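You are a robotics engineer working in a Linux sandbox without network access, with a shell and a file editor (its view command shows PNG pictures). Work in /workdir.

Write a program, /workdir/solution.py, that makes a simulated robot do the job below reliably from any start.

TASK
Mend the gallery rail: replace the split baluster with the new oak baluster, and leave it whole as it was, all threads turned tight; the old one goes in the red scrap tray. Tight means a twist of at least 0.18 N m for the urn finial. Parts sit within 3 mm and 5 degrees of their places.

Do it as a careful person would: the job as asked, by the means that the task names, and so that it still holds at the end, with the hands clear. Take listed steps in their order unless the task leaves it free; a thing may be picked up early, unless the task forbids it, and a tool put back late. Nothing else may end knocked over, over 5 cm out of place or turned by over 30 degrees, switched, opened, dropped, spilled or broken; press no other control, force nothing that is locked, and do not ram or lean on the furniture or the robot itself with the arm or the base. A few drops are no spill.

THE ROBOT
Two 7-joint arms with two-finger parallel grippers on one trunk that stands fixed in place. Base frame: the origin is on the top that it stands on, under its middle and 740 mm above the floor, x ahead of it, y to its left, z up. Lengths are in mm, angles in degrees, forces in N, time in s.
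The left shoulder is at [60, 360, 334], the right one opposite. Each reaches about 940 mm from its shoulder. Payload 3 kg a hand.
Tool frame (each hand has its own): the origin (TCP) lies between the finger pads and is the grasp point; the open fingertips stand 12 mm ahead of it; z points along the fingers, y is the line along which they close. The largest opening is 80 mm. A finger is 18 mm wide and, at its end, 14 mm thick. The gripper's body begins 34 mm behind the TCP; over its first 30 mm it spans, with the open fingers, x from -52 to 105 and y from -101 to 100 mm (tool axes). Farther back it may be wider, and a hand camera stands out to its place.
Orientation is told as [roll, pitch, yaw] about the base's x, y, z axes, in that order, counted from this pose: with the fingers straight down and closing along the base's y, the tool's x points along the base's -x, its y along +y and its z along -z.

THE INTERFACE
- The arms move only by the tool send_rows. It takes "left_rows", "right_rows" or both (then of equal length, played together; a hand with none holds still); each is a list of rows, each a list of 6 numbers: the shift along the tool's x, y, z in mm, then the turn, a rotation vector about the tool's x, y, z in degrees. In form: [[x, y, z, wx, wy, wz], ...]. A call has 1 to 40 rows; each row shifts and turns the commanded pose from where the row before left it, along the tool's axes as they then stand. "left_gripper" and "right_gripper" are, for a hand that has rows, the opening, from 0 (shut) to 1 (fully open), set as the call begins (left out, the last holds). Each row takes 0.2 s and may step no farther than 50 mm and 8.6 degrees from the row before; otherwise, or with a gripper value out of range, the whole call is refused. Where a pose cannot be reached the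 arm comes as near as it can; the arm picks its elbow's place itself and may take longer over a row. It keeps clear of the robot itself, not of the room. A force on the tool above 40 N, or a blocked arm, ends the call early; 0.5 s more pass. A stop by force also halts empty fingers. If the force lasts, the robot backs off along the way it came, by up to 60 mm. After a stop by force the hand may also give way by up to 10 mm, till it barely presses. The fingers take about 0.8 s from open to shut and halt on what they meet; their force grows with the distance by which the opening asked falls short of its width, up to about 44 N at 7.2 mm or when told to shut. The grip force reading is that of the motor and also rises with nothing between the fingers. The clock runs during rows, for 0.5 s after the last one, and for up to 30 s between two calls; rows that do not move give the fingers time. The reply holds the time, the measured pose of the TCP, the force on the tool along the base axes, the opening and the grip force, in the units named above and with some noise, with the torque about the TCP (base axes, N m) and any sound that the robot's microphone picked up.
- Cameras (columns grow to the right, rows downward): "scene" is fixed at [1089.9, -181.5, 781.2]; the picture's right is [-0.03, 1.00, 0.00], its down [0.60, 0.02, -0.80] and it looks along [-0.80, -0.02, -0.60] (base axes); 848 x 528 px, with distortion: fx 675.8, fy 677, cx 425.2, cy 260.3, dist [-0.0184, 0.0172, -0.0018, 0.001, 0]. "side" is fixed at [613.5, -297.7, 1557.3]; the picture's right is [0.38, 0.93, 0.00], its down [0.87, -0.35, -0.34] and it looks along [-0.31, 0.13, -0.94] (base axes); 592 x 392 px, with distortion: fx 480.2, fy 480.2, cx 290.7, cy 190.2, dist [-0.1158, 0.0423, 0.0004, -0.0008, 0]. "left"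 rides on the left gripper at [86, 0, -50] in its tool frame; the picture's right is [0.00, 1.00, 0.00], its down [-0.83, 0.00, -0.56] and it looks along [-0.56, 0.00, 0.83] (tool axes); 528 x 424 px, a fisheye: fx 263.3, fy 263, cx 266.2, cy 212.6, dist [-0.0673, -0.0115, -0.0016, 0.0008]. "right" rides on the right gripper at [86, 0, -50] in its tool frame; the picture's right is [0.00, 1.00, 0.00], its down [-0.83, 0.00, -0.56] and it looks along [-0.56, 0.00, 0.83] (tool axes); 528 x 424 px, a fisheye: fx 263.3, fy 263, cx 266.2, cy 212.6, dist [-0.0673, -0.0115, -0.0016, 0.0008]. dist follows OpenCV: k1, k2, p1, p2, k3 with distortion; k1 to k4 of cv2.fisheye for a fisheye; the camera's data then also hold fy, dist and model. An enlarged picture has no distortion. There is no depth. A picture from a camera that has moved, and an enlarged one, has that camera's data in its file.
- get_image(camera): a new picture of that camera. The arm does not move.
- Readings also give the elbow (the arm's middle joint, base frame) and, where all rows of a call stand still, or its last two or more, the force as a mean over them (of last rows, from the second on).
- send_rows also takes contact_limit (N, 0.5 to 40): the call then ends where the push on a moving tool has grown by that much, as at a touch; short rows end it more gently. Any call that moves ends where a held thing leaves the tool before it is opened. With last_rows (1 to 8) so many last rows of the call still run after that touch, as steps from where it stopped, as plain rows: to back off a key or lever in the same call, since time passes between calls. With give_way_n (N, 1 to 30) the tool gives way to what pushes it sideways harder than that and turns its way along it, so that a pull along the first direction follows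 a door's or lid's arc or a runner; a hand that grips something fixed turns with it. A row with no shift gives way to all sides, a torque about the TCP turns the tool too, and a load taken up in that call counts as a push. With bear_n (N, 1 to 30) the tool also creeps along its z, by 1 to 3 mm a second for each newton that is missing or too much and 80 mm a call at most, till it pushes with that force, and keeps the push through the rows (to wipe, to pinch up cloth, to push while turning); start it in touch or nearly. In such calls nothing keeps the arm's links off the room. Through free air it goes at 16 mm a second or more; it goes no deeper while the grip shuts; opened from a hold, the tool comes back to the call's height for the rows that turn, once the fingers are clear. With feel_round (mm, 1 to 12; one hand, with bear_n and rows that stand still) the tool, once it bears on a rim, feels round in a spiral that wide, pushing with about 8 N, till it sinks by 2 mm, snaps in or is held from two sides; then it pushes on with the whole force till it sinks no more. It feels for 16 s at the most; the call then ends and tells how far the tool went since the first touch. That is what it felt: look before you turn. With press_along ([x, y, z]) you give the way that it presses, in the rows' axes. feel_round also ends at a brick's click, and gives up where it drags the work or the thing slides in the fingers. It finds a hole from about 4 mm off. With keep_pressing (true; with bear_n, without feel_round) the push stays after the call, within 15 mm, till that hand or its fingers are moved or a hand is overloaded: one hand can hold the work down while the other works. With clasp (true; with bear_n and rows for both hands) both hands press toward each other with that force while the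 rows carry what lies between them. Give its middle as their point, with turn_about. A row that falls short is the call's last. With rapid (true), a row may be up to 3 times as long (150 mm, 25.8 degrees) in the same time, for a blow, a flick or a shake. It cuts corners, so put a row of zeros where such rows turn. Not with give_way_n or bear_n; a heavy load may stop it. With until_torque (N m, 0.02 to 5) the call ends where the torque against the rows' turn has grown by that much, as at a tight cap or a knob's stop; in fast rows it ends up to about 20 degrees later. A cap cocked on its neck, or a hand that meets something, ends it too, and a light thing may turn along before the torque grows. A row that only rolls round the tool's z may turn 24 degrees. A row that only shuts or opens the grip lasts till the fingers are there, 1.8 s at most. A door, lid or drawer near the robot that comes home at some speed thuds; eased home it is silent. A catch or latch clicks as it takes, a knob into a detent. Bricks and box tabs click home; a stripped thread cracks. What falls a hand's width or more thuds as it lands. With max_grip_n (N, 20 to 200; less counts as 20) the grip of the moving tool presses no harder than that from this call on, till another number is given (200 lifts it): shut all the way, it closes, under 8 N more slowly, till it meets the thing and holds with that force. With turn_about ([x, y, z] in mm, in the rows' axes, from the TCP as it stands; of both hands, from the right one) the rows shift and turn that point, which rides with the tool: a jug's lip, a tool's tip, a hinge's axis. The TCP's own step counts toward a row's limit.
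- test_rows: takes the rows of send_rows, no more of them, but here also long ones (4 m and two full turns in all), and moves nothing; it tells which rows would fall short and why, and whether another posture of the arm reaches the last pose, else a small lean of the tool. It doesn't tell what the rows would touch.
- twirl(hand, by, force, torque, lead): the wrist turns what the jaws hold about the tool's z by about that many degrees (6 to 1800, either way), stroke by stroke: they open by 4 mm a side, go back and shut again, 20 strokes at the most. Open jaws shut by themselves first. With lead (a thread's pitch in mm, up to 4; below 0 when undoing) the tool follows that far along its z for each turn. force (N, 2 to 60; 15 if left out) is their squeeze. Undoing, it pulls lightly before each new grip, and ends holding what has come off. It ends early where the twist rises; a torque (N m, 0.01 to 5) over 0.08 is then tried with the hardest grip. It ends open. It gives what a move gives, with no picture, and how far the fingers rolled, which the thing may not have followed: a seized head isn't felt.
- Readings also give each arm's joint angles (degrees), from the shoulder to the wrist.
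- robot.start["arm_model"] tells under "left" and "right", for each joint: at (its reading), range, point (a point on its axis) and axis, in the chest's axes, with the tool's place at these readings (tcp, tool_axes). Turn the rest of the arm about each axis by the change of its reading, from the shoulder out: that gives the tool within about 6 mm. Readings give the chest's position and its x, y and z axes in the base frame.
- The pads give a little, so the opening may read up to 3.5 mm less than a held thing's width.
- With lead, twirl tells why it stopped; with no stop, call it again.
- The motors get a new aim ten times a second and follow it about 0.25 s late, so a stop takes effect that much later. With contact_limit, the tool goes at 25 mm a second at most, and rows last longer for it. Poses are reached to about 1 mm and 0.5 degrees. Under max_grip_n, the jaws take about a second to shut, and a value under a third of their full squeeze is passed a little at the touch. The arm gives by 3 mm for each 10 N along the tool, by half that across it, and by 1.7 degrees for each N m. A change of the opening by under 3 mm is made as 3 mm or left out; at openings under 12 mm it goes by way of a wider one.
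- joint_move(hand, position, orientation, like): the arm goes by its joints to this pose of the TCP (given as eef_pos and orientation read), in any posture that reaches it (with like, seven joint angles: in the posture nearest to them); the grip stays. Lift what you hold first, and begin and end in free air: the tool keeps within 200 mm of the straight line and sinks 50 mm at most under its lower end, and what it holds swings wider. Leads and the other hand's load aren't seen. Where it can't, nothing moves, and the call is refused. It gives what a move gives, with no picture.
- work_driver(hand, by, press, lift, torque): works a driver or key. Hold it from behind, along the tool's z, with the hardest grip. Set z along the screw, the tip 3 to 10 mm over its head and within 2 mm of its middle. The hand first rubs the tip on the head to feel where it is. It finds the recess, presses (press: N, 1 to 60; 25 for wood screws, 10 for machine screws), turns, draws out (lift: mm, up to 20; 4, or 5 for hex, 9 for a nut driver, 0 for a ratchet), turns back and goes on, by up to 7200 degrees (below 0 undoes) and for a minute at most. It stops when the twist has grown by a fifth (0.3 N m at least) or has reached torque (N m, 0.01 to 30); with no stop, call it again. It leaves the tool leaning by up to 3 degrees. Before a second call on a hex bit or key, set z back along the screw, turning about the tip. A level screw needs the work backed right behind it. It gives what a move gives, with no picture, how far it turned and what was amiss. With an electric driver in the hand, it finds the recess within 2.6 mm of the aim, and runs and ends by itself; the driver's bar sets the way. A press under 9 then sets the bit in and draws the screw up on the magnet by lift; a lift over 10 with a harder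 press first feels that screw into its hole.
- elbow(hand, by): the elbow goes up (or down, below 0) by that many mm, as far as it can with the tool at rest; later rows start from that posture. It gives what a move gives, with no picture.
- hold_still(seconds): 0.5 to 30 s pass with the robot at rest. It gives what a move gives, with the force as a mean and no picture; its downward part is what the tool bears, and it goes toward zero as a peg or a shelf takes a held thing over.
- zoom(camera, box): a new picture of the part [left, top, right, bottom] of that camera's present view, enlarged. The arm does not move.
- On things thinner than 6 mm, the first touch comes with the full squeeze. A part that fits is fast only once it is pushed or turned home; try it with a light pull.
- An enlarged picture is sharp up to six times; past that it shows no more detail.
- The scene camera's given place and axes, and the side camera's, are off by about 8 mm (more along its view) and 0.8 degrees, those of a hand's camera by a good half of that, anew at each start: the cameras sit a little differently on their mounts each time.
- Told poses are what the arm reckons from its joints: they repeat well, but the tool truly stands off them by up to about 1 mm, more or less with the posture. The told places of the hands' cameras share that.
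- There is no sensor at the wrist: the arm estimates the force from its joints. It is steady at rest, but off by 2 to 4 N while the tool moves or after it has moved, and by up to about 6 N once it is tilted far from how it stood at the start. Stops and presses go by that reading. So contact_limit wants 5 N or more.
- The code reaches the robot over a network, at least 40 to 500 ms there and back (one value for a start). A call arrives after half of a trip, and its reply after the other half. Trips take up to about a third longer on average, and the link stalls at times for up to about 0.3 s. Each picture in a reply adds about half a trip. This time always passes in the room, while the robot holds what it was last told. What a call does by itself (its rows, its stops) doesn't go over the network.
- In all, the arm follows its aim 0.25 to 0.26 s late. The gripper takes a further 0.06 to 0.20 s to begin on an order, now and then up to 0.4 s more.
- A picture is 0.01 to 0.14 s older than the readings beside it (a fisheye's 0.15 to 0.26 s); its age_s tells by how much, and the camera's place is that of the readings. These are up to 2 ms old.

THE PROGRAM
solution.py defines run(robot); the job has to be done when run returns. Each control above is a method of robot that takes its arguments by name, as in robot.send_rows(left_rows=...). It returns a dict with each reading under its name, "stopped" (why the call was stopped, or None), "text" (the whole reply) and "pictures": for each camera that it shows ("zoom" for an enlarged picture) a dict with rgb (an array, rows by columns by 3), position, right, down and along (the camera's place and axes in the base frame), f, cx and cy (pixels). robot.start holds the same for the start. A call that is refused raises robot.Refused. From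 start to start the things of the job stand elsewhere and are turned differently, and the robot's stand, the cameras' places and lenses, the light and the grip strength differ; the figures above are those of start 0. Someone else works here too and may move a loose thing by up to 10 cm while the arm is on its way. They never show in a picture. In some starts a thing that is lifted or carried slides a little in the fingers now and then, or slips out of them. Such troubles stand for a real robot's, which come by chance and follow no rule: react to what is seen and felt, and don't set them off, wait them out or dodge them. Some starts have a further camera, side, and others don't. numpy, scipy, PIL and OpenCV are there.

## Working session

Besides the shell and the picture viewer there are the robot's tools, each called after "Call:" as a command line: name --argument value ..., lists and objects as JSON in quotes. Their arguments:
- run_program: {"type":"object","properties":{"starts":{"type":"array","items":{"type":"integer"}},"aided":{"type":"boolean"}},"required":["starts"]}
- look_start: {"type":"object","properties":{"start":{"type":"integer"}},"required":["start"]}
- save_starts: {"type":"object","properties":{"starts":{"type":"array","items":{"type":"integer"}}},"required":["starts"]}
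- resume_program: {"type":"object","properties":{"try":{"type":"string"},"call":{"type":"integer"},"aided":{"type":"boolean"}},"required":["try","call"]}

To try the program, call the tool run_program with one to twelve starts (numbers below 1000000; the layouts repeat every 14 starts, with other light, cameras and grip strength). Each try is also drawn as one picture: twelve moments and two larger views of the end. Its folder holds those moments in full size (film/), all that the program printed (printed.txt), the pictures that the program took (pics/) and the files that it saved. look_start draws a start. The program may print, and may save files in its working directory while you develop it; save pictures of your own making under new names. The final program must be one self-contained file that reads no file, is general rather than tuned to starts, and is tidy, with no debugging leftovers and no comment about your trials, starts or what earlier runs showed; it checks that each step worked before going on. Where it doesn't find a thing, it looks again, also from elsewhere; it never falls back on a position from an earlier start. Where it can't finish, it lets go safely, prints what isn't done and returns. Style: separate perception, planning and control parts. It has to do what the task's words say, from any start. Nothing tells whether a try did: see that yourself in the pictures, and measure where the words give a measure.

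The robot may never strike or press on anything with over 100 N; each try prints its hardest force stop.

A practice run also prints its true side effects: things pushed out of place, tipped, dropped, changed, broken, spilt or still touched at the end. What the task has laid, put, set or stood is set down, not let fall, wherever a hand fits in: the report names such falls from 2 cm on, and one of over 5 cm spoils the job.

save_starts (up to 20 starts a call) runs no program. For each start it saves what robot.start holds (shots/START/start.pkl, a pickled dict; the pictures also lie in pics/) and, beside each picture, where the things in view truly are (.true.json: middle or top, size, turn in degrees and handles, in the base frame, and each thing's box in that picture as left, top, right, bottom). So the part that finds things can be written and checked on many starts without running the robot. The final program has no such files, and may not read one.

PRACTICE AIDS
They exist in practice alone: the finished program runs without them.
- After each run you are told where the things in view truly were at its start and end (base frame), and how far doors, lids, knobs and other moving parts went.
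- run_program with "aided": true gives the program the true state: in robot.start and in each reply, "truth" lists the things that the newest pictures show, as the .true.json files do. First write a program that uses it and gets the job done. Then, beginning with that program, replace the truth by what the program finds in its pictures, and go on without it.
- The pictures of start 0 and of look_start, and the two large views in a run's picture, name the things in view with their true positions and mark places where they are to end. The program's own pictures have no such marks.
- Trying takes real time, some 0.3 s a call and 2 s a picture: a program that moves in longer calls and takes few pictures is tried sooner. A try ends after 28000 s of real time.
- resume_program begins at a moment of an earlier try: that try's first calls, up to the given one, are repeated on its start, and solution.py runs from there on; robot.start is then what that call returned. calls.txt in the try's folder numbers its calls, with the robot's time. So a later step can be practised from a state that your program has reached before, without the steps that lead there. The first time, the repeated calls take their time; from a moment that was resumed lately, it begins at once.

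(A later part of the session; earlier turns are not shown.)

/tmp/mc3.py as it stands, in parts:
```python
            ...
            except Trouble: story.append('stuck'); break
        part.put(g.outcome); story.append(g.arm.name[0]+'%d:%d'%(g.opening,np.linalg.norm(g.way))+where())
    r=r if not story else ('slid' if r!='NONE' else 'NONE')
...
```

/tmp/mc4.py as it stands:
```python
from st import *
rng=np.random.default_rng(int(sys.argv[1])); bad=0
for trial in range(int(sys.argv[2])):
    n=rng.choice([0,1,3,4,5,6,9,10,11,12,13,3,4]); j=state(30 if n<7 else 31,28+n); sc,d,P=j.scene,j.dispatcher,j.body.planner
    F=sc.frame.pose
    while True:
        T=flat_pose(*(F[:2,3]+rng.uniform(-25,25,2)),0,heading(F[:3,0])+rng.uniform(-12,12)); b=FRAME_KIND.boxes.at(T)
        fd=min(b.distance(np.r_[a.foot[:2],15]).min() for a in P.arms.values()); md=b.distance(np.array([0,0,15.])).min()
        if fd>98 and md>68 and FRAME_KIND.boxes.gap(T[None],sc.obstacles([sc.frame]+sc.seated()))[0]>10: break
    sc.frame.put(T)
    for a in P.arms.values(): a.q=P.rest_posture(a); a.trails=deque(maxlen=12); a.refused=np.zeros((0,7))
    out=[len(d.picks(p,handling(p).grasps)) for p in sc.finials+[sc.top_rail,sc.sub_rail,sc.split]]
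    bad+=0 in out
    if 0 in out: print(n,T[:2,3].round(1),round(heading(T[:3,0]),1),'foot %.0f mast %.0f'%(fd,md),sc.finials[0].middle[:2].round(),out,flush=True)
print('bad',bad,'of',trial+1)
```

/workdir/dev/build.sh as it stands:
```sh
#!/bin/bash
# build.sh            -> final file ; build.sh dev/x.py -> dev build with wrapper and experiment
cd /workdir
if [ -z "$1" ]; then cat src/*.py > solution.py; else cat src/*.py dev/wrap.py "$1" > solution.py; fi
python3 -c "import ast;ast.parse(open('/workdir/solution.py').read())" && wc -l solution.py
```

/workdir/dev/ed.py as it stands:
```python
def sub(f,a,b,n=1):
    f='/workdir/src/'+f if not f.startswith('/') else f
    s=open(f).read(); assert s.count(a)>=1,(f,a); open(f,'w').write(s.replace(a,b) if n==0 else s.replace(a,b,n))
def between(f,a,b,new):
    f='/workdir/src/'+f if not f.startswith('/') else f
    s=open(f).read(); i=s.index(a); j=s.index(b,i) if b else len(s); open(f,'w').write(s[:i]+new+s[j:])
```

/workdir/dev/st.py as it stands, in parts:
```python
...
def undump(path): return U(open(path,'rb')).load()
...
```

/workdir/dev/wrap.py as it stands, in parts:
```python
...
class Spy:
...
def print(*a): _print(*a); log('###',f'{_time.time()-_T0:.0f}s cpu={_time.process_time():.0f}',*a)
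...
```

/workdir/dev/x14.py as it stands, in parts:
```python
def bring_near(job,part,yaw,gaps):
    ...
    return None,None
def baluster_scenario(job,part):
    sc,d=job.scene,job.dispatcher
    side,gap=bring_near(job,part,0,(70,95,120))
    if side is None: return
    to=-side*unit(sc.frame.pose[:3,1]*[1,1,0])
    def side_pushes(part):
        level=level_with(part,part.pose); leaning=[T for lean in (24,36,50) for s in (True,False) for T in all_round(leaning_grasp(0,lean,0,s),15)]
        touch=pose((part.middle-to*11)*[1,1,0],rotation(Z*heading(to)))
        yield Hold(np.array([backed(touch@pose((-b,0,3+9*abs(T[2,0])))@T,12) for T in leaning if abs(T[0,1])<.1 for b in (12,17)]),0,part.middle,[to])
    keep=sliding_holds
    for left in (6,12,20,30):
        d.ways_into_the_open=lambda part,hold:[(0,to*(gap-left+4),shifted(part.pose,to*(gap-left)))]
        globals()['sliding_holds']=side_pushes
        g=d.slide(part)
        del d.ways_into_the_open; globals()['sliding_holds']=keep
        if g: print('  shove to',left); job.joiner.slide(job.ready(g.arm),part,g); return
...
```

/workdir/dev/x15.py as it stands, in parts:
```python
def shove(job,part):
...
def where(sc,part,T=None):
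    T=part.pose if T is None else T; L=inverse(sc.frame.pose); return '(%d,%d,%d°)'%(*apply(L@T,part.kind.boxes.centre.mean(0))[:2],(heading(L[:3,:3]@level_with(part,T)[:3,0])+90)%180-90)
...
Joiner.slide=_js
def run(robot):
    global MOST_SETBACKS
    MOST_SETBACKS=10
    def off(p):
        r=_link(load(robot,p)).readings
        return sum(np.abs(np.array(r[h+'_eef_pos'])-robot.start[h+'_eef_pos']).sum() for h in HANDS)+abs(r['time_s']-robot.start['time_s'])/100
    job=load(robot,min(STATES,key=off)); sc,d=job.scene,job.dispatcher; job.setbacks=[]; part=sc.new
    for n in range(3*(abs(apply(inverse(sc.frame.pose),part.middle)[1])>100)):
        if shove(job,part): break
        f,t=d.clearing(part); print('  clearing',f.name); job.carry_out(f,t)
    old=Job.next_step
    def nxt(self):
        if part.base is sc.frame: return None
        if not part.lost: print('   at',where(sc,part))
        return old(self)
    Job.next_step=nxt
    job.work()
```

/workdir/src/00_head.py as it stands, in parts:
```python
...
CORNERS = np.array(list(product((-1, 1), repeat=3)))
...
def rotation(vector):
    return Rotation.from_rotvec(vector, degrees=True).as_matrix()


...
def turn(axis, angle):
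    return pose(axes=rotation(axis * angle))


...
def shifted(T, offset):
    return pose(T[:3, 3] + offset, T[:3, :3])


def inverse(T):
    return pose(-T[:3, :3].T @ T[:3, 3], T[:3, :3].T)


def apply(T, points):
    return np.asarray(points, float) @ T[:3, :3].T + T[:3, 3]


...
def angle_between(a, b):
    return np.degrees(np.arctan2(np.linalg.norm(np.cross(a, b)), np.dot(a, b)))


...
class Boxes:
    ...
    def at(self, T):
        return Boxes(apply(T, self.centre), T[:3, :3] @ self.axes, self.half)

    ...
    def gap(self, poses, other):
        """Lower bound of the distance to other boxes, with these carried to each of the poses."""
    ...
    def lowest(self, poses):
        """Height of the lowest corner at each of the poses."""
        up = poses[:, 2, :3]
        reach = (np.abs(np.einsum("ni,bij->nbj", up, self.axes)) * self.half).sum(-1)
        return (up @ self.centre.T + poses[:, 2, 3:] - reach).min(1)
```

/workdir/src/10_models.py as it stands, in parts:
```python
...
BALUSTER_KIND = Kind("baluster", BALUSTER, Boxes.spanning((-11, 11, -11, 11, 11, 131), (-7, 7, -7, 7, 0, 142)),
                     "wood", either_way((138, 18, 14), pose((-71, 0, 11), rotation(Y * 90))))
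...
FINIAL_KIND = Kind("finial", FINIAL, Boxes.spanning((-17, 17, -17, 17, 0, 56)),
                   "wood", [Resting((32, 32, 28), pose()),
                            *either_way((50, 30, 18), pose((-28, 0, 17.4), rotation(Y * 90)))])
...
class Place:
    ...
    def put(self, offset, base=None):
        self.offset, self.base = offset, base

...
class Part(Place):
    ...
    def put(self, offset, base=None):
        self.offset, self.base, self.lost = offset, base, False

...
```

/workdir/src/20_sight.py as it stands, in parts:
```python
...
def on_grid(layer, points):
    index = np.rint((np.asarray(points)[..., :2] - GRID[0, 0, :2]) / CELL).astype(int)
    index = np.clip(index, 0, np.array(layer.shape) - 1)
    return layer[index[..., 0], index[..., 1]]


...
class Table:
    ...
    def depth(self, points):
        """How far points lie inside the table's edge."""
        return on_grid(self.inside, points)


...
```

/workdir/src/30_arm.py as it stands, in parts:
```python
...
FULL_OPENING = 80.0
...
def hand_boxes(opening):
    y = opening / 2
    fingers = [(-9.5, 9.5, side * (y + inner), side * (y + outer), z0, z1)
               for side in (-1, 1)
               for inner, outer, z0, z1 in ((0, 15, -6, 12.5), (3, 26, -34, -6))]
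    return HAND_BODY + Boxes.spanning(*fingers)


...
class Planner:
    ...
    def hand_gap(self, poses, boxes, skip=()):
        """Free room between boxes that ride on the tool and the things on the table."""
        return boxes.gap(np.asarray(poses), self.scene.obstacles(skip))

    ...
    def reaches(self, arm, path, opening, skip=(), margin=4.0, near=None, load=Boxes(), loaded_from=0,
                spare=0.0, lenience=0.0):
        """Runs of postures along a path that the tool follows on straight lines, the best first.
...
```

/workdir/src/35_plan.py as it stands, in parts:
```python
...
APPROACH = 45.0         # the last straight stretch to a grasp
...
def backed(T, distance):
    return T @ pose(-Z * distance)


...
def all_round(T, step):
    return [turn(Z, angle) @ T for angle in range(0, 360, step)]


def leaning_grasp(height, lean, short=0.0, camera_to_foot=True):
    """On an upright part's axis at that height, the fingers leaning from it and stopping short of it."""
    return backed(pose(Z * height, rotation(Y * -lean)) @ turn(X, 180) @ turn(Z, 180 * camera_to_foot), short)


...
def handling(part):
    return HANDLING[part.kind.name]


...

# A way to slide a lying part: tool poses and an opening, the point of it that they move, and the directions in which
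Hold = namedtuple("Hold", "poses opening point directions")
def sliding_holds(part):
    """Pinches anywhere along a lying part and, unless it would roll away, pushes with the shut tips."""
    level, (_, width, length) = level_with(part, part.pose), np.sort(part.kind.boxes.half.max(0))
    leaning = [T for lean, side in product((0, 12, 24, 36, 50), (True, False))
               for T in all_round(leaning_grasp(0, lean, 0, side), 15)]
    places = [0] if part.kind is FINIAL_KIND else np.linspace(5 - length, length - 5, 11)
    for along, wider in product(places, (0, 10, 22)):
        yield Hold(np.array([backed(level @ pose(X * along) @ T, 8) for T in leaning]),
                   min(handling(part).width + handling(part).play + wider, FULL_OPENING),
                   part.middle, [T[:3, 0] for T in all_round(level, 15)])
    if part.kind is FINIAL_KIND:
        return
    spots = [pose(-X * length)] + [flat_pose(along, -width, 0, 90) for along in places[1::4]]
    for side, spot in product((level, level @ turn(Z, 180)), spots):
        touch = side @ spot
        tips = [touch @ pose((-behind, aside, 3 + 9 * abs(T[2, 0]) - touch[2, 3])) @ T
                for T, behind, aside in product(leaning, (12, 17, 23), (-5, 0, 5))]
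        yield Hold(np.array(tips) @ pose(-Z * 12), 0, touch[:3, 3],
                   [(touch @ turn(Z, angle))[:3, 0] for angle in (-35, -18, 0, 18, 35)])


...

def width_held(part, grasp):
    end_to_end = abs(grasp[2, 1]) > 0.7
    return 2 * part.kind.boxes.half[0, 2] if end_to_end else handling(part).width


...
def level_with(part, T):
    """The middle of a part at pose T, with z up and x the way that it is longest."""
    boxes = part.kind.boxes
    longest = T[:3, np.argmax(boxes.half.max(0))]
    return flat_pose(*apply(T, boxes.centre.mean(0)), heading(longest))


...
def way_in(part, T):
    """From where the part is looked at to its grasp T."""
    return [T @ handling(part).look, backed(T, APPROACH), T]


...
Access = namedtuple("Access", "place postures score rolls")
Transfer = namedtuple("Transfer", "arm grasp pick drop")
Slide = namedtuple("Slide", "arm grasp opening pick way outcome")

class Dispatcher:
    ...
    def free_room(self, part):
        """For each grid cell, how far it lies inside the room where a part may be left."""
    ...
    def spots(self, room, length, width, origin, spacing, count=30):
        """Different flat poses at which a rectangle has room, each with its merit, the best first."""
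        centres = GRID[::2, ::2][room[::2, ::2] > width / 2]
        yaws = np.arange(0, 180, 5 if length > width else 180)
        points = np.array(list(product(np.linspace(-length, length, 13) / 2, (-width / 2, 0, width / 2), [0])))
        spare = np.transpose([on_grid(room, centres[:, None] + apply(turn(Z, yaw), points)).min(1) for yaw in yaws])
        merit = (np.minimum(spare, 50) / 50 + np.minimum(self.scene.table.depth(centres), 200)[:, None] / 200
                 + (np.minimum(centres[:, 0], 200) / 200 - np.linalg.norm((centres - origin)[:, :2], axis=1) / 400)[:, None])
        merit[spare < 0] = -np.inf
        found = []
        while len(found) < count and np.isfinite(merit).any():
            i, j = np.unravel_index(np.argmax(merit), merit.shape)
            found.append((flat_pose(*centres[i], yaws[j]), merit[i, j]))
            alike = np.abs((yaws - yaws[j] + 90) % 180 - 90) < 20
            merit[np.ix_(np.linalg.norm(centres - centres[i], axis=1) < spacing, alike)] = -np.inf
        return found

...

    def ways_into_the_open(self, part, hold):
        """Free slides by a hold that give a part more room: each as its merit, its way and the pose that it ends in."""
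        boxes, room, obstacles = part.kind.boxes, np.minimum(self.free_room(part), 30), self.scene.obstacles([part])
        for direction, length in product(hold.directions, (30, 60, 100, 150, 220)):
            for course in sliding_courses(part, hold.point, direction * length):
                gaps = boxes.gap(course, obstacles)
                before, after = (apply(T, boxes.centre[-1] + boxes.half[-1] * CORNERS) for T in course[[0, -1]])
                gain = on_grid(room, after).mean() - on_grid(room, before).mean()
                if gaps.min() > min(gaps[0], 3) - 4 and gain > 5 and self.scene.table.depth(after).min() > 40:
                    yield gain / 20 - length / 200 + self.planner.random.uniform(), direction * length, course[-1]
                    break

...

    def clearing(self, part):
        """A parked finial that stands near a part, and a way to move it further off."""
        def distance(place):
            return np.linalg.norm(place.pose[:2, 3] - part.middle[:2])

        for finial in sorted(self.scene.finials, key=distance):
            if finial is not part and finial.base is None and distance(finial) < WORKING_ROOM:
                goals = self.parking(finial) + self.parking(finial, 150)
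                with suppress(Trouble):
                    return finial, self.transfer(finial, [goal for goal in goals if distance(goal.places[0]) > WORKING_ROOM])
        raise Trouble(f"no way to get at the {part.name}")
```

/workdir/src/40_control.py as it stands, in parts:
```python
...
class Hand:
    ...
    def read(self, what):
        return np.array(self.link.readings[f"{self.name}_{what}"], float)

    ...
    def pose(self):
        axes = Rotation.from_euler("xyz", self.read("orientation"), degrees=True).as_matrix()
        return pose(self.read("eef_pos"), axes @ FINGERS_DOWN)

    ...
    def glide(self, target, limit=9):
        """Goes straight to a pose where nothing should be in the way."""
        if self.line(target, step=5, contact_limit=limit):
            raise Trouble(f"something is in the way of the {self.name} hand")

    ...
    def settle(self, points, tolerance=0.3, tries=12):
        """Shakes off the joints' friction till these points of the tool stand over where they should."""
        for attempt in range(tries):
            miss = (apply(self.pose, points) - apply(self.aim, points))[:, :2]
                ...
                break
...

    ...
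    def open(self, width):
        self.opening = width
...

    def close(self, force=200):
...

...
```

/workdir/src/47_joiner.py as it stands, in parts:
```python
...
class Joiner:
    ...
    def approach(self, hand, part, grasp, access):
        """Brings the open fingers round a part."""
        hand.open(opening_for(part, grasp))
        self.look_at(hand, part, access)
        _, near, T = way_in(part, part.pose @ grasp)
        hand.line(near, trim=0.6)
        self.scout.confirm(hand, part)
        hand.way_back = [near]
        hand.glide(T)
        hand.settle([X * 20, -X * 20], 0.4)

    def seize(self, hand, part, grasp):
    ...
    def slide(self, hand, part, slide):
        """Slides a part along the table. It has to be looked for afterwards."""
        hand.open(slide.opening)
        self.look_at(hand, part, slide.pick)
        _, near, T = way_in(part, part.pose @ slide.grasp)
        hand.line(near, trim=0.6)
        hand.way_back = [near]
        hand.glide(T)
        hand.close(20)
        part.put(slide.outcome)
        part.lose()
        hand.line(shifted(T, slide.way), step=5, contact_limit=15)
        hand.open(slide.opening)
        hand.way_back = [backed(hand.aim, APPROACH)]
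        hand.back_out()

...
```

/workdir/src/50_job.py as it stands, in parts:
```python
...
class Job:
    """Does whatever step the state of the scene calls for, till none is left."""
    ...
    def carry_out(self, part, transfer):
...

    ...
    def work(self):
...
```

```bash
cd /workdir; sed -i 's/for angle in (-35, -18, 0, 18, 35)\]/for angle in (-15, 0, 15)]/' src/35_plan.py; python3 - <<'E'
a=open('/workdir/dev/x14.py').read(); b=open('/workdir/dev/x15.py').read()
s=a[:a.index('def baluster_scenario')]+b[:b.index('def run(')]+'''
def scenario(job,part):
    d=job.dispatcher
    if bring_near(job,part,0,(70,95,120))[0] is None: return
    for n in range(3):
        if shove(job,part): return
        f,t=d.clearing(part); print('  clearing',f.name); job.carry_out(f,t)
def run(robot):
    global MOST_SETBACKS
    MOST_SETBACKS=14
    job=Job(Spy(robot)); sc=job.scene; todo=[1]; part=sc.new; old=Job.next_step
    def nxt(self):
        if part.base is sc.frame: return None
        s=old(self)
        if s and s[0]=='fit the new baluster':
            if todo: todo.pop(); return ('scenario',lambda:scenario(self,part))
            print('   at',where(sc,part))
        return s
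    Job.next_step=nxt
    job.work()
'''
open('/workdir/dev/x16.py','w').write(s)
E
dev/build.sh dev/x16.py; cat /tmp/m4.txt; pgrep -f mc4.py
```

```text
2655 solution.py
0 [130.7 -87. ] 21.1 foot 195 mast 94 [ -26. -148.] [0, 24, 3, 7, 5]
bad 1 of 120
```

Call:
run_program --starts '[28,29,33,34,35,38,41]' --aided true

```text
start 28: the program ran to its end; ended at 963 s after 558 calls; force stops 0; side effects: none; picture: runs/051_start28/film.png
truly, at the start (base frame, mm): gallery base rail middle [148.0, -87.0, 95.0], turned 29.0 degrees; oak baluster middle [51.0, -143.0, 90.0], turned 29.0 degrees; oak baluster middle [99.0, -115.0, 90.0], turned 29.0 degrees; oak baluster middle [148.0, -87.0, 90.0], turned 29.0 degrees; oak baluster middle [433.0, -61.0, 11.0], turned 53.0 degrees; oak baluster middle [246.0, -32.0, 90.0], turned 29.0 degrees; mortised sub rail middle [148.0, -87.0, 157.0], turned 29.0 degrees; molded top rail middle [148.0, -87.0, 173.0], turned 29.0 degrees; urn finial middle [2.0, -170.0, 209.0], turned 29.0 degrees; urn finial middle [294.0, -5.0, 209.0], turned 29.0 degrees; split baluster middle [197.0, -60.0, 90.0], turned 29.0 degrees; red scrap tray top [417.0, 106.0, 4.0], turned 45.0 degrees; red scrap tray middle [417.0, 106.0, 15.0], turned 45.0 degrees
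truly, at the end (base frame, mm): gallery base rail middle [148.0, -88.0, 95.0], turned 30.0 degrees; oak baluster middle [50.0, -143.0, 90.0], turned 30.0 degrees; oak baluster middle [99.0, -115.0, 90.0], turned 30.0 degrees; oak baluster middle [148.0, -88.0, 90.0], turned 30.0 degrees; oak baluster middle [106.0, -173.0, 11.0], turned 111.0 degrees; oak baluster middle [245.0, -33.0, 90.0], turned 30.0 degrees; mortised sub rail middle [208.0, 191.0, 25.0], turned 30.0 degrees; molded top rail middle [210.0, 191.0, 9.0], turned 30.0 degrees; urn finial middle [451.0, -68.0, 28.0], turned 31.0 degrees; urn finial middle [460.0, 309.0, 28.0], turned 92.0 degrees; split baluster middle [418.0, 105.0, 15.0], turned -135.0 degrees; red scrap tray top [417.0, 106.0, 4.0], turned 45.0 degrees; leaflet middle [-334.0, -75.0, 133.0], turned 45.0 degrees
Step: find the parts
Step: take off the first finial
Step: take off the second finial
Step: take off the top rail
Step: take off the sub rail
Step: scrap the split baluster
Step: scenario
SCENARIO new baluster 0 -1 70
  clearing first finial
  shove to 6
  SLIDE left opening 0 way [-0.   67.95] from (0,-114,0°) expected (0,-51,0°)
Step: find the new baluster
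   at (1,-53,-7°)
Step: fit the new baluster
  SLIDE left opening 0 way [-99.06 -13.66] from (1,-53,-7°) expected (-96,-61,-12°)
Setback: the new baluster needed a stopover
Step: find the new baluster
   at (-79,-53,-8°)
Step: fit the new baluster
Setback: no way to get at the new baluster
   at (-79,-53,-8°)
Step: fit the new baluster
Setback: no way to get at the new baluster
   at (-79,-53,-8°)
Step: fit the new baluster
Setback: no way to get at the new baluster
   at (-79,-53,-8°)
Step: fit the new baluster
Setback: no way to get at the new baluster
   at (-79,-53,-8°)
Step: fit the new baluster
Setback: no way to get at the new baluster
   at (-79,-53,-8°)
Step: fit the new baluster
Setback: no way to get at the new baluster
   at (-79,-53,-8°)
Step: fit the new baluster
Setback: no way to get at the new baluster

start 29: the program ran to its end; ended at 1182 s after 684 calls; force stops 0; side effects: none; picture: runs/051_start29/film.png
truly, at the start (base frame, mm): gallery base rail middle [148.0, -90.0, 95.0], turned 36.0 degrees; oak baluster middle [57.0, -156.0, 90.0], turned 36.0 degrees; oak baluster middle [103.0, -123.0, 90.0], turned 36.0 degrees; oak baluster middle [148.0, -90.0, 90.0], turned 36.0 degrees; oak baluster middle [400.0, -70.0, 11.0], turned 53.0 degrees; oak baluster middle [239.0, -25.0, 90.0], turned 36.0 degrees; mortised sub rail middle [148.0, -90.0, 157.0], turned 36.0 degrees; molded top rail middle [148.0, -90.0, 173.0], turned 36.0 degrees; urn finial middle [12.0, -189.0, 209.0], turned 36.0 degrees; urn finial middle [284.0, 8.0, 209.0], turned 36.0 degrees; split baluster middle [193.0, -58.0, 90.0], turned 36.0 degrees; red scrap tray top [417.0, 106.0, 4.0], turned 45.0 degrees; red scrap tray middle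 [417.0, 106.0, 15.0], turned 45.0 degrees
truly, at the end (base frame, mm): gallery base rail middle [149.0, -90.0, 95.0], turned 36.0 degrees; oak baluster middle [58.0, -156.0, 90.0], turned 36.0 degrees; oak baluster middle [103.0, -123.0, 90.0], turned 36.0 degrees; oak baluster middle [149.0, -90.0, 90.0], turned 36.0 degrees; oak baluster middle [193.0, -57.0, 90.0], turned -54.0 degrees; oak baluster middle [239.0, -24.0, 90.0], turned 36.0 degrees; mortised sub rail middle [220.0, 220.0, 25.0], turned 50.0 degrees; molded top rail middle [219.0, 220.0, 9.0], turned 50.0 degrees; urn finial middle [460.0, -70.0, 28.0], turned 3.0 degrees; urn finial middle [469.0, 309.0, 28.0], turned 91.0 degrees; split baluster middle [418.0, 106.0, 15.0], turned -135.0 degrees; red scrap tray top [417.0, 106.0, 4.0], turned 45.0 degrees; red scrap tray middle [417.0, 106.0, 15.0], turned 45.0 degrees
Step: find the parts
Step: take off the first finial
Step: take off the second finial
Step: take off the top rail
Step: take off the sub rail
Step: scrap the split baluster
Step: scenario
SCENARIO new baluster 0 -1 70
  clearing first finial
  shove to 6
  SLIDE right opening 0 way [ 0.   67.94] from (0,-114,0°) expected (0,-51,0°)
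Step: find the new baluster
   at (5,-62,-17°)
Step: fit the new baluster
  SLIDE right opening 41 way [ 46.29 -88.64] from (5,-62,-17°) expected (52,-151,-17°)
Setback: the new baluster needed a stopover
Step: find the new baluster
   at (55,-145,-24°)
Step: fit the new baluster
Setback: the right arm was stopped: stopped (right hand): the held thing left the tool; the commanded pose is now the measured one
Step: find the new baluster
   at (102,-104,-30°)
Step: fit the new baluster

start 33: the program ran to its end; ended at 1319 s after 785 calls; force stops 0; side effects: none; picture: runs/051_start33/film.png
truly, at the start (base frame, mm): gallery base rail middle [136.0, -48.0, 95.0], turned 54.0 degrees; oak baluster middle [70.0, -139.0, 90.0], turned 54.0 degrees; oak baluster middle [103.0, -93.0, 90.0], turned 54.0 degrees; oak baluster middle [136.0, -48.0, 90.0], turned 54.0 degrees; oak baluster middle [383.0, -30.0, 11.0], turned 15.0 degrees; oak baluster middle [201.0, 43.0, 90.0], turned 54.0 degrees; mortised sub rail middle [136.0, -48.0, 157.0], turned 54.0 degrees; molded top rail middle [136.0, -48.0, 173.0], turned 54.0 degrees; urn finial middle [38.0, -184.0, 209.0], turned 54.0 degrees; urn finial middle [234.0, 89.0, 209.0], turned 54.0 degrees; split baluster middle [168.0, -2.0, 90.0], turned 54.0 degrees; red scrap tray top [417.0, 177.0, 4.0], turned 45.0 degrees; red scrap tray middle [417.0, 177.0, 15.0], turned 45.0 degrees
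truly, at the end (base frame, mm): gallery base rail middle [135.0, -47.0, 95.0], turned 54.0 degrees; oak baluster middle [69.0, -137.0, 90.0], turned 54.0 degrees; oak baluster middle [102.0, -92.0, 90.0], turned 54.0 degrees; oak baluster middle [135.0, -47.0, 90.0], turned 54.0 degrees; oak baluster middle [70.0, -214.0, 11.0], turned 139.0 degrees; oak baluster middle [201.0, 44.0, 90.0], turned 54.0 degrees; mortised sub rail middle [291.0, 330.0, 25.0], turned 45.0 degrees; molded top rail middle [290.0, 330.0, 9.0], turned 45.0 degrees; urn finial middle [630.0, 219.0, 28.0], turned 127.0 degrees; urn finial middle [51.0, 179.0, 28.0], turned 94.0 degrees; split baluster middle [418.0, 176.0, 15.0], turned -135.0 degrees; red scrap tray top [417.0, 177.0, 4.0], turned 45.0 degrees; leaflet middle [-256.0, -147.0, 133.0], turned 39.0 degrees
Step: find the parts
Step: take off the first finial
Step: take off the second finial
Step: take off the top rail
Step: take off the sub rail
Step: scrap the split baluster
Step: scenario
SCENARIO new baluster 0 -1 70
  clearing first finial
  shove to 6
  SLIDE right opening 0 way [-0.   67.94] from (0,-114,0°) expected (0,-51,0°)
Step: find the new baluster
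   at (2,-61,2°)
Step: fit the new baluster
  SLIDE left opening 0 way [-142.98  -45.34] from (2,-61,2°) expected (-138,-87,-13°)
Setback: the new baluster needed a stopover
Step: find the new baluster
   at (-65,-63,-7°)
Step: fit the new baluster
  SLIDE left opening 0 way [-99.12 -13.26] from (-65,-63,-7°) expected (-162,-64,-17°)
Setback: the new baluster needed a stopover
Step: find the new baluster
   at (-101,-58,-11°)
Step: fit the new baluster
  SLIDE right opening 0 way [-59.91  -3.29] from (-101,-58,-11°) expected (-160,-58,-14°)
Setback: the new baluster needed a stopover
Step: find the new baluster
   at (-120,-51,-6°)
Step: fit the new baluster
  SLIDE right opening 0 way [-59.65   6.47] from (-120,-51,-6°) expected (-180,-45,-6°)
Setback: the new baluster needed a stopover
Step: find the new baluster
   at (-148,-44,0°)
Step: fit the new baluster
  SLIDE right opening 0 way [-28.99  -7.71] from (-148,-44,0°) expected (-177,-48,-3°)
Setback: the new baluster needed a stopover
Step: find the new baluster
   at (-157,-44,0°)
Step: fit the new baluster
  SLIDE left opening 0 way [-29.06  -7.46] from (-157,-44,0°) expected (-186,-48,-3°)
Setback: the new baluster needed a stopover
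Step: find the new baluster
   at (-174,-43,-5°)
Step: fit the new baluster
Setback: no way to get at the new baluster
   at (-174,-43,-5°)
Step: fit the new baluster
Setback: no way to get at the new baluster
   at (-174,-43,-5°)
Step: fit the new baluster
Setback: no way to get at the new baluster
   at (-174,-43,-5°)
Step: fit the new baluster
Setback: no way to get at the new baluster
   at (-174,-43,-5°)
Step: fit the new baluster
Setback: no way to get at the new baluster
   at (-174,-43,-5°)
Step: fit the new baluster
Setback: no way to get at the new baluster
   at (-174,-43,-5°)
Step: fit the new baluster
Setback: no way to get at the new baluster

start 34: the program ran to its end; ended at 1427 s after 738 calls; force stops 0; side effects: none; picture: runs/051_start34/film.png
truly, at the start (base frame, mm): gallery base rail middle [154.0, -28.0, 95.0], turned 35.0 degrees; oak baluster middle [63.0, -92.0, 90.0], turned 35.0 degrees; oak baluster middle [108.0, -60.0, 90.0], turned 35.0 degrees; oak baluster middle [154.0, -28.0, 90.0], turned 35.0 degrees; oak baluster middle [418.0, 15.0, 11.0], turned 53.0 degrees; oak baluster middle [246.0, 37.0, 90.0], turned 35.0 degrees; mortised sub rail middle [154.0, -28.0, 157.0], turned 35.0 degrees; molded top rail middle [154.0, -28.0, 173.0], turned 35.0 degrees; urn finial middle [17.0, -125.0, 209.0], turned 35.0 degrees; urn finial middle [291.0, 69.0, 209.0], turned 35.0 degrees; split baluster middle [200.0, 5.0, 90.0], turned 35.0 degrees; red scrap tray top [417.0, 177.0, 4.0], turned 45.0 degrees
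truly, at the end (base frame, mm): gallery base rail middle [155.0, -28.0, 95.0], turned 35.0 degrees; oak baluster middle [63.0, -93.0, 90.0], turned 35.0 degrees; oak baluster middle [109.0, -60.0, 90.0], turned 35.0 degrees; oak baluster middle [155.0, -28.0, 90.0], turned 35.0 degrees; oak baluster middle [31.0, -177.0, 11.0], turned 111.0 degrees; oak baluster middle [246.0, 37.0, 90.0], turned 35.0 degrees; mortised sub rail middle [259.0, 251.0, 25.0], turned 50.0 degrees; molded top rail middle [259.0, 251.0, 9.0], turned 50.0 degrees; urn finial middle [460.0, 0.0, 28.0], turned -7.0 degrees; urn finial middle [630.0, 219.0, 28.0], turned 89.0 degrees; split baluster middle [418.0, 176.0, 15.0], turned -135.0 degrees; red scrap tray top [417.0, 177.0, 4.0], turned 45.0 degrees; leaflet middle [-235.0, 9.0, 133.0], turned 44.0 degrees
truly, parts that move: air compressor safety valve ring slides from 0 (shut) to 8 (open) mm: -0 at the start, -0 to -0 on the way, -0 at the end
Step: find the parts
Step: take off the first finial
Step: take off the second finial
Step: take off the top rail
Step: take off the sub rail
Step: scrap the split baluster
Step: scenario
SCENARIO new baluster 0 -1 70
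  clearing first finial
  shove to 6
  SLIDE left opening 0 way [-0.   67.98] from (0,-114,0°) expected (0,-51,0°)
Step: find the new baluster
   at (2,-54,-7°)
Step: fit the new baluster
  SLIDE left opening 0 way [-148.54  -20.84] from (2,-54,-7°) expected (-143,-65,-14°)
Setback: the new baluster needed a stopover
Step: find the new baluster
   at (-116,-55,-10°)
Step: fit the new baluster
  SLIDE left opening 0 way [-59.81  -4.83] from (-116,-55,-10°) expected (-175,-56,-13°)
Setback: the new baluster needed a stopover
Step: find the new baluster
   at (-166,-52,-11°)
Step: fit the new baluster
  SLIDE left opening 0 way [-29.94  -1.93] from (-166,-52,-11°) expected (-196,-50,-14°)
Setback: the new baluster needed a stopover
Step: find the new baluster
   at (-187,-48,-14°)
Step: fit the new baluster
Setback: no way to get at the new baluster
   at (-187,-48,-14°)
Step: fit the new baluster
Setback: no way to get at the new baluster
   at (-187,-48,-14°)
Step: fit the new baluster
Setback: no way to get at the new baluster
   at (-187,-48,-14°)
Step: fit the new baluster
  SLIDE left opening 0 way [-30.    -0.47] from (-187,-48,-14°) expected (-216,-45,-17°)
Setback: the left arm was stopped: it fell short
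   at (-187,-48,-14°)
Step: fit the new baluster
Setback: no way to get at the new baluster
   at (-187,-48,-14°)
Step: fit the new baluster
Setback: no way to get at the new baluster
   at (-187,-48,-14°)
Step: fit the new baluster
Setback: no way to get at the new baluster

start 35: the program ran to its end; ended at 870 s after 539 calls; force stops 0; side effects: none; picture: runs/051_start35/film.png
truly, at the start (base frame, mm): gallery base rail middle [258.0, 57.0, 95.0], turned 47.0 degrees; oak baluster middle [182.0, -25.0, 90.0], turned 47.0 degrees; oak baluster middle [220.0, 16.0, 90.0], turned 47.0 degrees; oak baluster middle [258.0, 57.0, 90.0], turned 47.0 degrees; oak baluster middle [451.0, 34.0, 11.0], turned 58.0 degrees; oak baluster middle [335.0, 139.0, 90.0], turned 47.0 degrees; mortised sub rail middle [258.0, 57.0, 157.0], turned 47.0 degrees; molded top rail middle [258.0, 57.0, 173.0], turned 47.0 degrees; urn finial middle [144.0, -66.0, 209.0], turned 47.0 degrees; urn finial middle [373.0, 180.0, 209.0], turned 47.0 degrees; split baluster middle [297.0, 98.0, 90.0], turned 47.0 degrees; red scrap tray top [559.0, 247.0, 4.0], turned 45.0 degrees
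truly, at the end (base frame, mm): gallery base rail middle [259.0, 57.0, 95.0], turned 47.0 degrees; oak baluster middle [183.0, -25.0, 90.0], turned 47.0 degrees; oak baluster middle [221.0, 16.0, 90.0], turned 47.0 degrees; oak baluster middle [259.0, 57.0, 90.0], turned 47.0 degrees; oak baluster middle [332.0, 48.0, 11.0], turned -31.0 degrees; oak baluster middle [336.0, 139.0, 90.0], turned 47.0 degrees; mortised sub rail middle [250.0, 281.0, 25.0], turned 41.0 degrees; molded top rail middle [250.0, 280.0, 9.0], turned 40.0 degrees; urn finial middle [151.0, -219.0, 28.0], turned 94.0 degrees; urn finial middle [509.0, 470.0, 28.0], turned 93.0 degrees; split baluster middle [559.0, 247.0, 15.0], turned -135.0 degrees; red scrap tray top [559.0, 247.0, 4.0], turned 45.0 degrees; red scrap tray middle [559.0, 247.0, 15.0], turned 45.0 degrees
Step: find the parts
Step: take off the first finial
Step: take off the second finial
Step: take off the top rail
Step: take off the sub rail
Step: scrap the split baluster
Step: scenario
SCENARIO new baluster 0 -1 70
  shove to 6
  SLIDE right opening 0 way [-0.   67.98] from (0,-114,0°) expected (0,-51,0°)
Step: find the new baluster
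   at (-2,-54,7°)
Step: fit the new baluster
  SLIDE left opening 0 way [-138.67  -57.18] from (-2,-54,7°) expected (-140,-92,-8°)
Setback: the new baluster needed a stopover
Step: find the new baluster
   at (-54,-60,0°)
Step: fit the new baluster
  SLIDE left opening 0 way [213.06 -54.83] from (-54,-60,0°) expected (152,-87,23°)
Setback: the new baluster needed a stopover
Step: find the new baluster
   at (42,-59,11°)
Step: fit the new baluster
Setback: no way to get at the new baluster
   at (42,-59,11°)
Step: fit the new baluster
Setback: no way to get at the new baluster
   at (42,-59,11°)
Step: fit the new baluster
Setback: no way to get at the new baluster
   at (42,-59,11°)
Step: fit the new baluster
Setback: no way to get at the new baluster
   at (42,-59,11°)
Step: fit the new baluster
Setback: no way to get at the new baluster
   at (42,-59,11°)
Step: fit the new baluster
Setback: no way to get at the new baluster
   at (42,-59,11°)
Step: fit the new baluster
Setback: no way to get at the new baluster

start 38: the program ran to its end; ended at 2016 s after 1020 calls; force stops 0; side effects: none; picture: runs/051_start38/film.png
truly, at the start (base frame, mm): gallery base rail middle [131.0, -81.0, 95.0], turned 50.0 degrees; oak baluster middle [59.0, -167.0, 90.0], turned 50.0 degrees; oak baluster middle [95.0, -124.0, 90.0], turned 50.0 degrees; oak baluster middle [131.0, -81.0, 90.0], turned 50.0 degrees; oak baluster middle [375.0, -84.0, 11.0], turned 29.0 degrees; oak baluster middle [203.0, 5.0, 90.0], turned 50.0 degrees; mortised sub rail middle [131.0, -81.0, 157.0], turned 50.0 degrees; molded top rail middle [131.0, -81.0, 173.0], turned 50.0 degrees; urn finial middle [24.0, -210.0, 209.0], turned 50.0 degrees; urn finial middle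 [239.0, 48.0, 209.0], turned 50.0 degrees; split baluster middle [167.0, -38.0, 90.0], turned 50.0 degrees; red scrap tray top [417.0, 106.0, 4.0], turned 45.0 degrees
truly, at the end (base frame, mm): gallery base rail middle [128.0, -78.0, 95.0], turned 48.0 degrees; oak baluster middle [54.0, -162.0, 90.0], turned 49.0 degrees; oak baluster middle [91.0, -120.0, 90.0], turned 49.0 degrees; oak baluster middle [128.0, -78.0, 90.0], turned 49.0 degrees; oak baluster middle [71.0, -225.0, 11.0], turned 128.0 degrees; oak baluster middle [202.0, 6.0, 90.0], turned 48.0 degrees; mortised sub rail middle [188.0, 191.0, 25.0], turned 25.0 degrees; molded top rail middle [189.0, 191.0, 9.0], turned 25.0 degrees; urn finial middle [630.0, 149.0, 28.0], turned 115.0 degrees; urn finial middle [440.0, 280.0, 28.0], turned 89.0 degrees; split baluster middle [418.0, 106.0, 15.0], turned -135.0 degrees; red scrap tray top [417.0, 106.0, 4.0], turned 45.0 degrees; leaflet middle [-262.0, -183.0, 133.0], turned 36.0 degrees
clearing first finial
  shove to 6
  SLIDE left opening 0 way [-0.   67.94] from (0,-114,0°) expected (0,-51,0°)
Step: find the new baluster
   at (1,-55,-7°)
Step: fit the new baluster
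  SLIDE left opening 0 way [-148.6   -20.43] from (1,-55,-7°) expected (-145,-65,-15°)
Setback: the new baluster needed a stopover
Step: find the new baluster
   at (-4,-51,-4°)
Step: fit the new baluster
  SLIDE left opening 0 way [-29.46  -5.68] from (-4,-51,-4°) expected (-33,-55,-5°)
Setback: the new baluster needed a stopover
Step: find the new baluster
   at (-23,-51,-5°)
Step: fit the new baluster
  SLIDE right opening 0 way [-29.6  -4.9] from (-23,-51,-5°) expected (-52,-54,-7°)
Setback: the new baluster needed a stopover
Step: find the new baluster
   at (-43,-51,-6°)
Step: fit the new baluster
  SLIDE left opening 0 way [-98.86 -15.04] from (-43,-51,-6°) expected (-141,-60,-11°)
Setback: the new baluster needed a stopover
Step: find the new baluster
   at (-121,-53,-7°)
Step: fit the new baluster
  SLIDE left opening 0 way [-29.77  -3.74] from (-121,-53,-7°) expected (-150,-53,-10°)
Setback: the new baluster needed a stopover
Step: find the new baluster
   at (-140,-53,-12°)
Step: fit the new baluster
  SLIDE right opening 0 way [-29.97  -1.34] from (-140,-53,-12°) expected (-169,-50,-15°)
Setback: the new baluster needed a stopover
Step: find the new baluster
   at (-142,-51,-12°)
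Step: fit the new baluster
Setback: no way to get at the new baluster
   at (-142,-51,-12°)
Step: fit the new baluster
  SLIDE right opening 0 way [-29.98  -1.15] from (-142,-51,-12°) expected (-171,-49,-15°)
Setback: the new baluster needed a stopover
Step: find the new baluster
   at (-145,-50,-13°)
Step: fit the new baluster
  SLIDE left opening 0 way [-29.99  -0.69] from (-145,-50,-13°) expected (-174,-47,-16°)
Setback: the new baluster needed a stopover
Step: find the new baluster
   at (-147,-48,-12°)
Step: fit the new baluster
Setback: no way to get at the new baluster
   at (-147,-48,-12°)
Step: fit the new baluster
  SLIDE left opening 0 way [-29.98  -1.21] from (-147,-48,-12°) expected (-176,-45,-15°)
Setback: the new baluster needed a stopover
Step: find the new baluster
   at (-149,-46,-12°)
Step: fit the new baluster
Setback: no way to get at the new baluster
   at (-149,-46,-12°)
Step: fit the new baluster
Setback: no way to get at the new baluster
   at (-149,-46,-12°)
Step: fit the new baluster
Setback: no way to get at the new baluster

start 41: the program ran to its end; ended at 1138 s after 696 calls; force stops 0; side effects: none; picture: runs/051_start41/film.png
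truly, at the start (base frame, mm): gallery base rail middle [151.0, -89.0, 95.0], turned 43.0 degrees; oak baluster middle [69.0, -165.0, 90.0], turned 43.0 degrees; oak baluster middle [110.0, -127.0, 90.0], turned 43.0 degrees; oak baluster middle [151.0, -89.0, 90.0], turned 43.0 degrees; oak baluster middle [372.0, -55.0, 11.0], turned 83.0 degrees; oak baluster middle [232.0, -12.0, 90.0], turned 43.0 degrees; mortised sub rail middle [151.0, -89.0, 157.0], turned 43.0 degrees; molded top rail middle [151.0, -89.0, 173.0], turned 43.0 degrees; urn finial middle [28.0, -204.0, 209.0], turned 43.0 degrees; urn finial middle [273.0, 26.0, 209.0], turned 43.0 degrees; split baluster middle [191.0, -50.0, 90.0], turned 43.0 degrees; red scrap tray top [417.0, 106.0, 4.0], turned 45.0 degrees; red scrap tray middle [417.0, 106.0, 15.0], turned 45.0 degrees
truly, at the end (base frame, mm): gallery base rail middle [151.0, -88.0, 95.0], turned 43.0 degrees; oak baluster middle [69.0, -165.0, 90.0], turned 43.0 degrees; oak baluster middle [110.0, -127.0, 90.0], turned 43.0 degrees; oak baluster middle [151.0, -88.0, 90.0], turned 43.0 degrees; oak baluster middle [191.0, -49.0, 90.0], turned -137.0 degrees; oak baluster middle [232.0, -11.0, 90.0], turned 43.0 degrees; mortised sub rail middle [218.0, 219.0, 25.0], turned 50.0 degrees; molded top rail middle [218.0, 219.0, 9.0], turned 50.0 degrees; urn finial middle [630.0, 150.0, 28.0], turned 175.0 degrees; urn finial middle [480.0, 310.0, 28.0], turned 149.0 degrees; split baluster middle [418.0, 105.0, 15.0], turned -135.0 degrees; red scrap tray top [417.0, 106.0, 4.0], turned 45.0 degrees; red scrap tray middle [417.0, 106.0, 15.0], turned 45.0 degrees
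Step: find the parts
Step: take off the first finial
Step: take off the second finial
Step: take off the top rail
Step: take off the sub rail
Step: scrap the split baluster
Step: scenario
SCENARIO new baluster 0 -1 70
  clearing first finial
  shove to 6
  SLIDE right opening 0 way [ 0.   67.97] from (0,-114,0°) expected (0,-51,0°)
Step: find the new baluster
   at (5,-62,-17°)
Step: fit the new baluster
  SLIDE right opening 41 way [ 22.17 -97.51] from (5,-62,-17°) expected (27,-159,-17°)
Setback: the new baluster needed a stopover
Step: find the new baluster
   at (29,-154,-23°)
Step: fit the new baluster
```

```bash
cd /workdir/dev; rm -rf /tmp/src_bak9; cp -r ../src /tmp/src_bak9; cat > /tmp/e.py <<'E'
from ed import *
between('35_plan.py','# A way to slide a lying part','def width_held','''def pinches(part):
    """Ways to pinch a lying part so as to slide it, each as tool poses and an opening.

    Where the fingers cannot get round a baluster, their tips can still take a square block from shoulder to shoulder.
    """
    level, reach = level_with(part, part.pose), part.kind.boxes.half.max() - 5
    leaning = np.array([T for lean, side in product((0, 12, 24, 36, 50), (True, False))
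                        for T in all_round(leaning_grasp(0, lean, 8, side), 15)])
    for along, wider in product([0] if part.kind is FINIAL_KIND else np.linspace(-reach, reach, 11), (0, 10, 22)):
        poses = level @ pose(X * along) @ leaning
        opening = min(handling(part).width + handling(part).play + wider, FULL_OPENING)
        yield poses[hand_boxes(opening).gap(poses, part.kind.boxes.at(part.pose)) > 1.5], opening
    if part.kind is BALUSTER_KIND:
        yield np.array([pose(apply(part.pose, Z * height), level[:3, :3]) @ turn(Z, side) @ leaning_grasp(0, lean, 22.3)
                        for height, side, lean in product((21, 122), (90, -90), (16, 22, 27, 32))]), 30


''')
between('35_plan.py','    def ways_into_the_open','    def clearing','''    def ways_into_the_open(self, part):
        """Free shifts along the table that give a part more room, each with its merit, the best first."""
        boxes, table, obstacles, found = part.kind.boxes, self.scene.table, self.scene.obstacles([part]), []
        room = np.minimum(self.free_room(part), np.minimum(table.from_feet - 200, 40))
        corners = apply(part.pose, boxes.centre[-1] + boxes.half[-1] * CORNERS)
        for bearing, length in product(range(0, 360, 15), (30, 60, 100, 150, 220)):
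            way = rotation(Z * bearing) @ X * length
            gaps = boxes.gap(np.array([shifted(part.pose, step) for step in np.linspace(0, way, 20)]), obstacles)
            gain = on_grid(room, corners + way).mean() - on_grid(room, corners).mean()
            if gaps.min() > min(gaps[0], 3) - 2 and gain > 5 and table.depth(corners + way).min() > 40:
                found.append((way, gain / 20 - length / 200 + self.planner.random.uniform(0, 0.5)))
        return sorted(found, key=lambda option: -option[1])

    def slide(self, part):
        """A good way to slide a part out from where it cannot be picked up, or None."""
        planner, free, holds = self.planner, [], []

        def reach(arm, opening, path):
            return planner.reaches(arm, path, opening, [part], 1.5, spare=-8)[:1]

        for poses, opening in pinches(part):
            boxes = hand_boxes(opening)
            free += [(T, opening) for T in poses[(boxes.lowest(poses) > 0.5) & (planner.hand_gap(poses, boxes, [part]) > 1.5)]]
        for index, arm in product(planner.random.permutation(len(free))[:150], planner.arms.values()):
            T, opening = free[index]
            holds += [(score, arm, T, opening) for _, score in reach(arm, opening, way_in(part, T))]
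        for way, _ in self.ways_into_the_open(part):
            for _, arm, T, opening in sorted(holds, key=lambda hold: -hold[0])[:12]:
                for postures, score in reach(arm, opening, way_in(part, T) + [shifted(T, way), backed(shifted(T, way), APPROACH)]):
                    return Slide(arm, inverse(part.pose) @ T, opening, Access(part, postures, score, None), way)
        return None

''')
sub('35_plan.py','''each with its merit, the best first."""
        boxes, table''','''the best first."""
        boxes, table''')
sub('35_plan.py','''        return sorted(found, key=lambda option: -option[1])

    def slide''','''        return [way for way, _ in sorted(found, key=lambda option: -option[1])]

    def slide''')
sub('35_plan.py','for way, _ in self.ways_into_the_open(part):','for way in self.ways_into_the_open(part):')
sub('35_plan.py','"arm grasp opening pick way outcome"','"arm grasp opening pick way"')
sub('47_joiner.py','''        part.put(slide.outcome)
''','''        part.put(shifted(part.pose, slide.way))
''')
sub('47_joiner.py','''        hand.glide(T)
        hand.close(20)''','''        hand.glide(T)
        hand.settle([Z * 12], 0.5)
        hand.close(20)''')
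sub('/tmp/mc2.py','part.put(g.outcome)','part.put(shifted(part.pose,g.way))')
sub('/tmp/mc3.py','part.put(g.outcome)','part.put(shifted(part.pose,g.way))')
E
PYTHONPATH=. python3 /tmp/e.py; cat > /tmp/p.py <<'E'
from st import *
for run,start,pats in ((51,28,None),(51,33,None),(51,34,None),(51,35,None),(51,38,None),(49,32,None),(50,32,None)):
    fs=sorted(glob.glob(f'/workdir/runs/{run:03d}_start{start}/state_*fit-the-new*'))
    for f in fs[1:2] if run==51 else fs[-1:]:
        j=undump(f); sc,d=j.scene,j.dispatcher; part=sc.new; L=inverse(sc.frame.pose); t0=time.process_time()
        g=d.slide(part); print(f[14:42],apply(L,part.middle)[:2].round(),g and (g.arm.name,g.opening,(L[:2,:3]@g.way).round(),'lean',round(angle_between((part.pose@g.grasp)[:3,2],-Z)),g.grasp[:3,3].round(),round(g.pick.score,1)),'%.0fs'%(time.process_time()-t0),flush=True)
E
OMP_NUM_THREADS=1 PYTHONPATH=.:$PYTHONPATH python3 /tmp/p.py
```

```text
051_start28/state_0523_fit-t [  1. -54.] ('left', 30, array([ 71., -70.]), 'lean', 16, array([-21.,  -6., 122.]), np.float64(-0.6)) 1s
051_start33/state_0522_fit-t [  3. -62.] ('left', 30, array([ 58., -82.]), 'lean', 27, array([-20., -10., 122.]), np.float64(-0.3)) 1s
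051_start34/state_0617_fit-t [  3. -54.] ('left', 30, array([ 41., -91.]), 'lean', 16, array([-21.,  -6., 122.]), np.float64(-0.4)) 2s
051_start35/state_0479_fit-t [ -2. -54.] ('left', 30, array([  -4., -100.]), 'lean', 22, array([-21.,   8., 122.]), np.float64(-0.4)) 2s
051_start38/state_0578_fit-t [  2. -55.] ('left', 30, array([ 64., -77.]), 'lean', 16, array([-21.,  -6., 122.]), np.float64(-0.3)) 2s
049_start32/state_0615_fit-t [ -4. -64.] ('left', 30, array([ 52., -85.]), 'lean', 16, array([-21.,   6., 122.]), np.float64(-0.3)) 2s
050_start32/state_0970_fit-t [ -8. -53.] ('left', 30, array([ 28., -96.]), 'lean', 22, array([-21.,  -8., 122.]), np.float64(-0.7)) 1s
```

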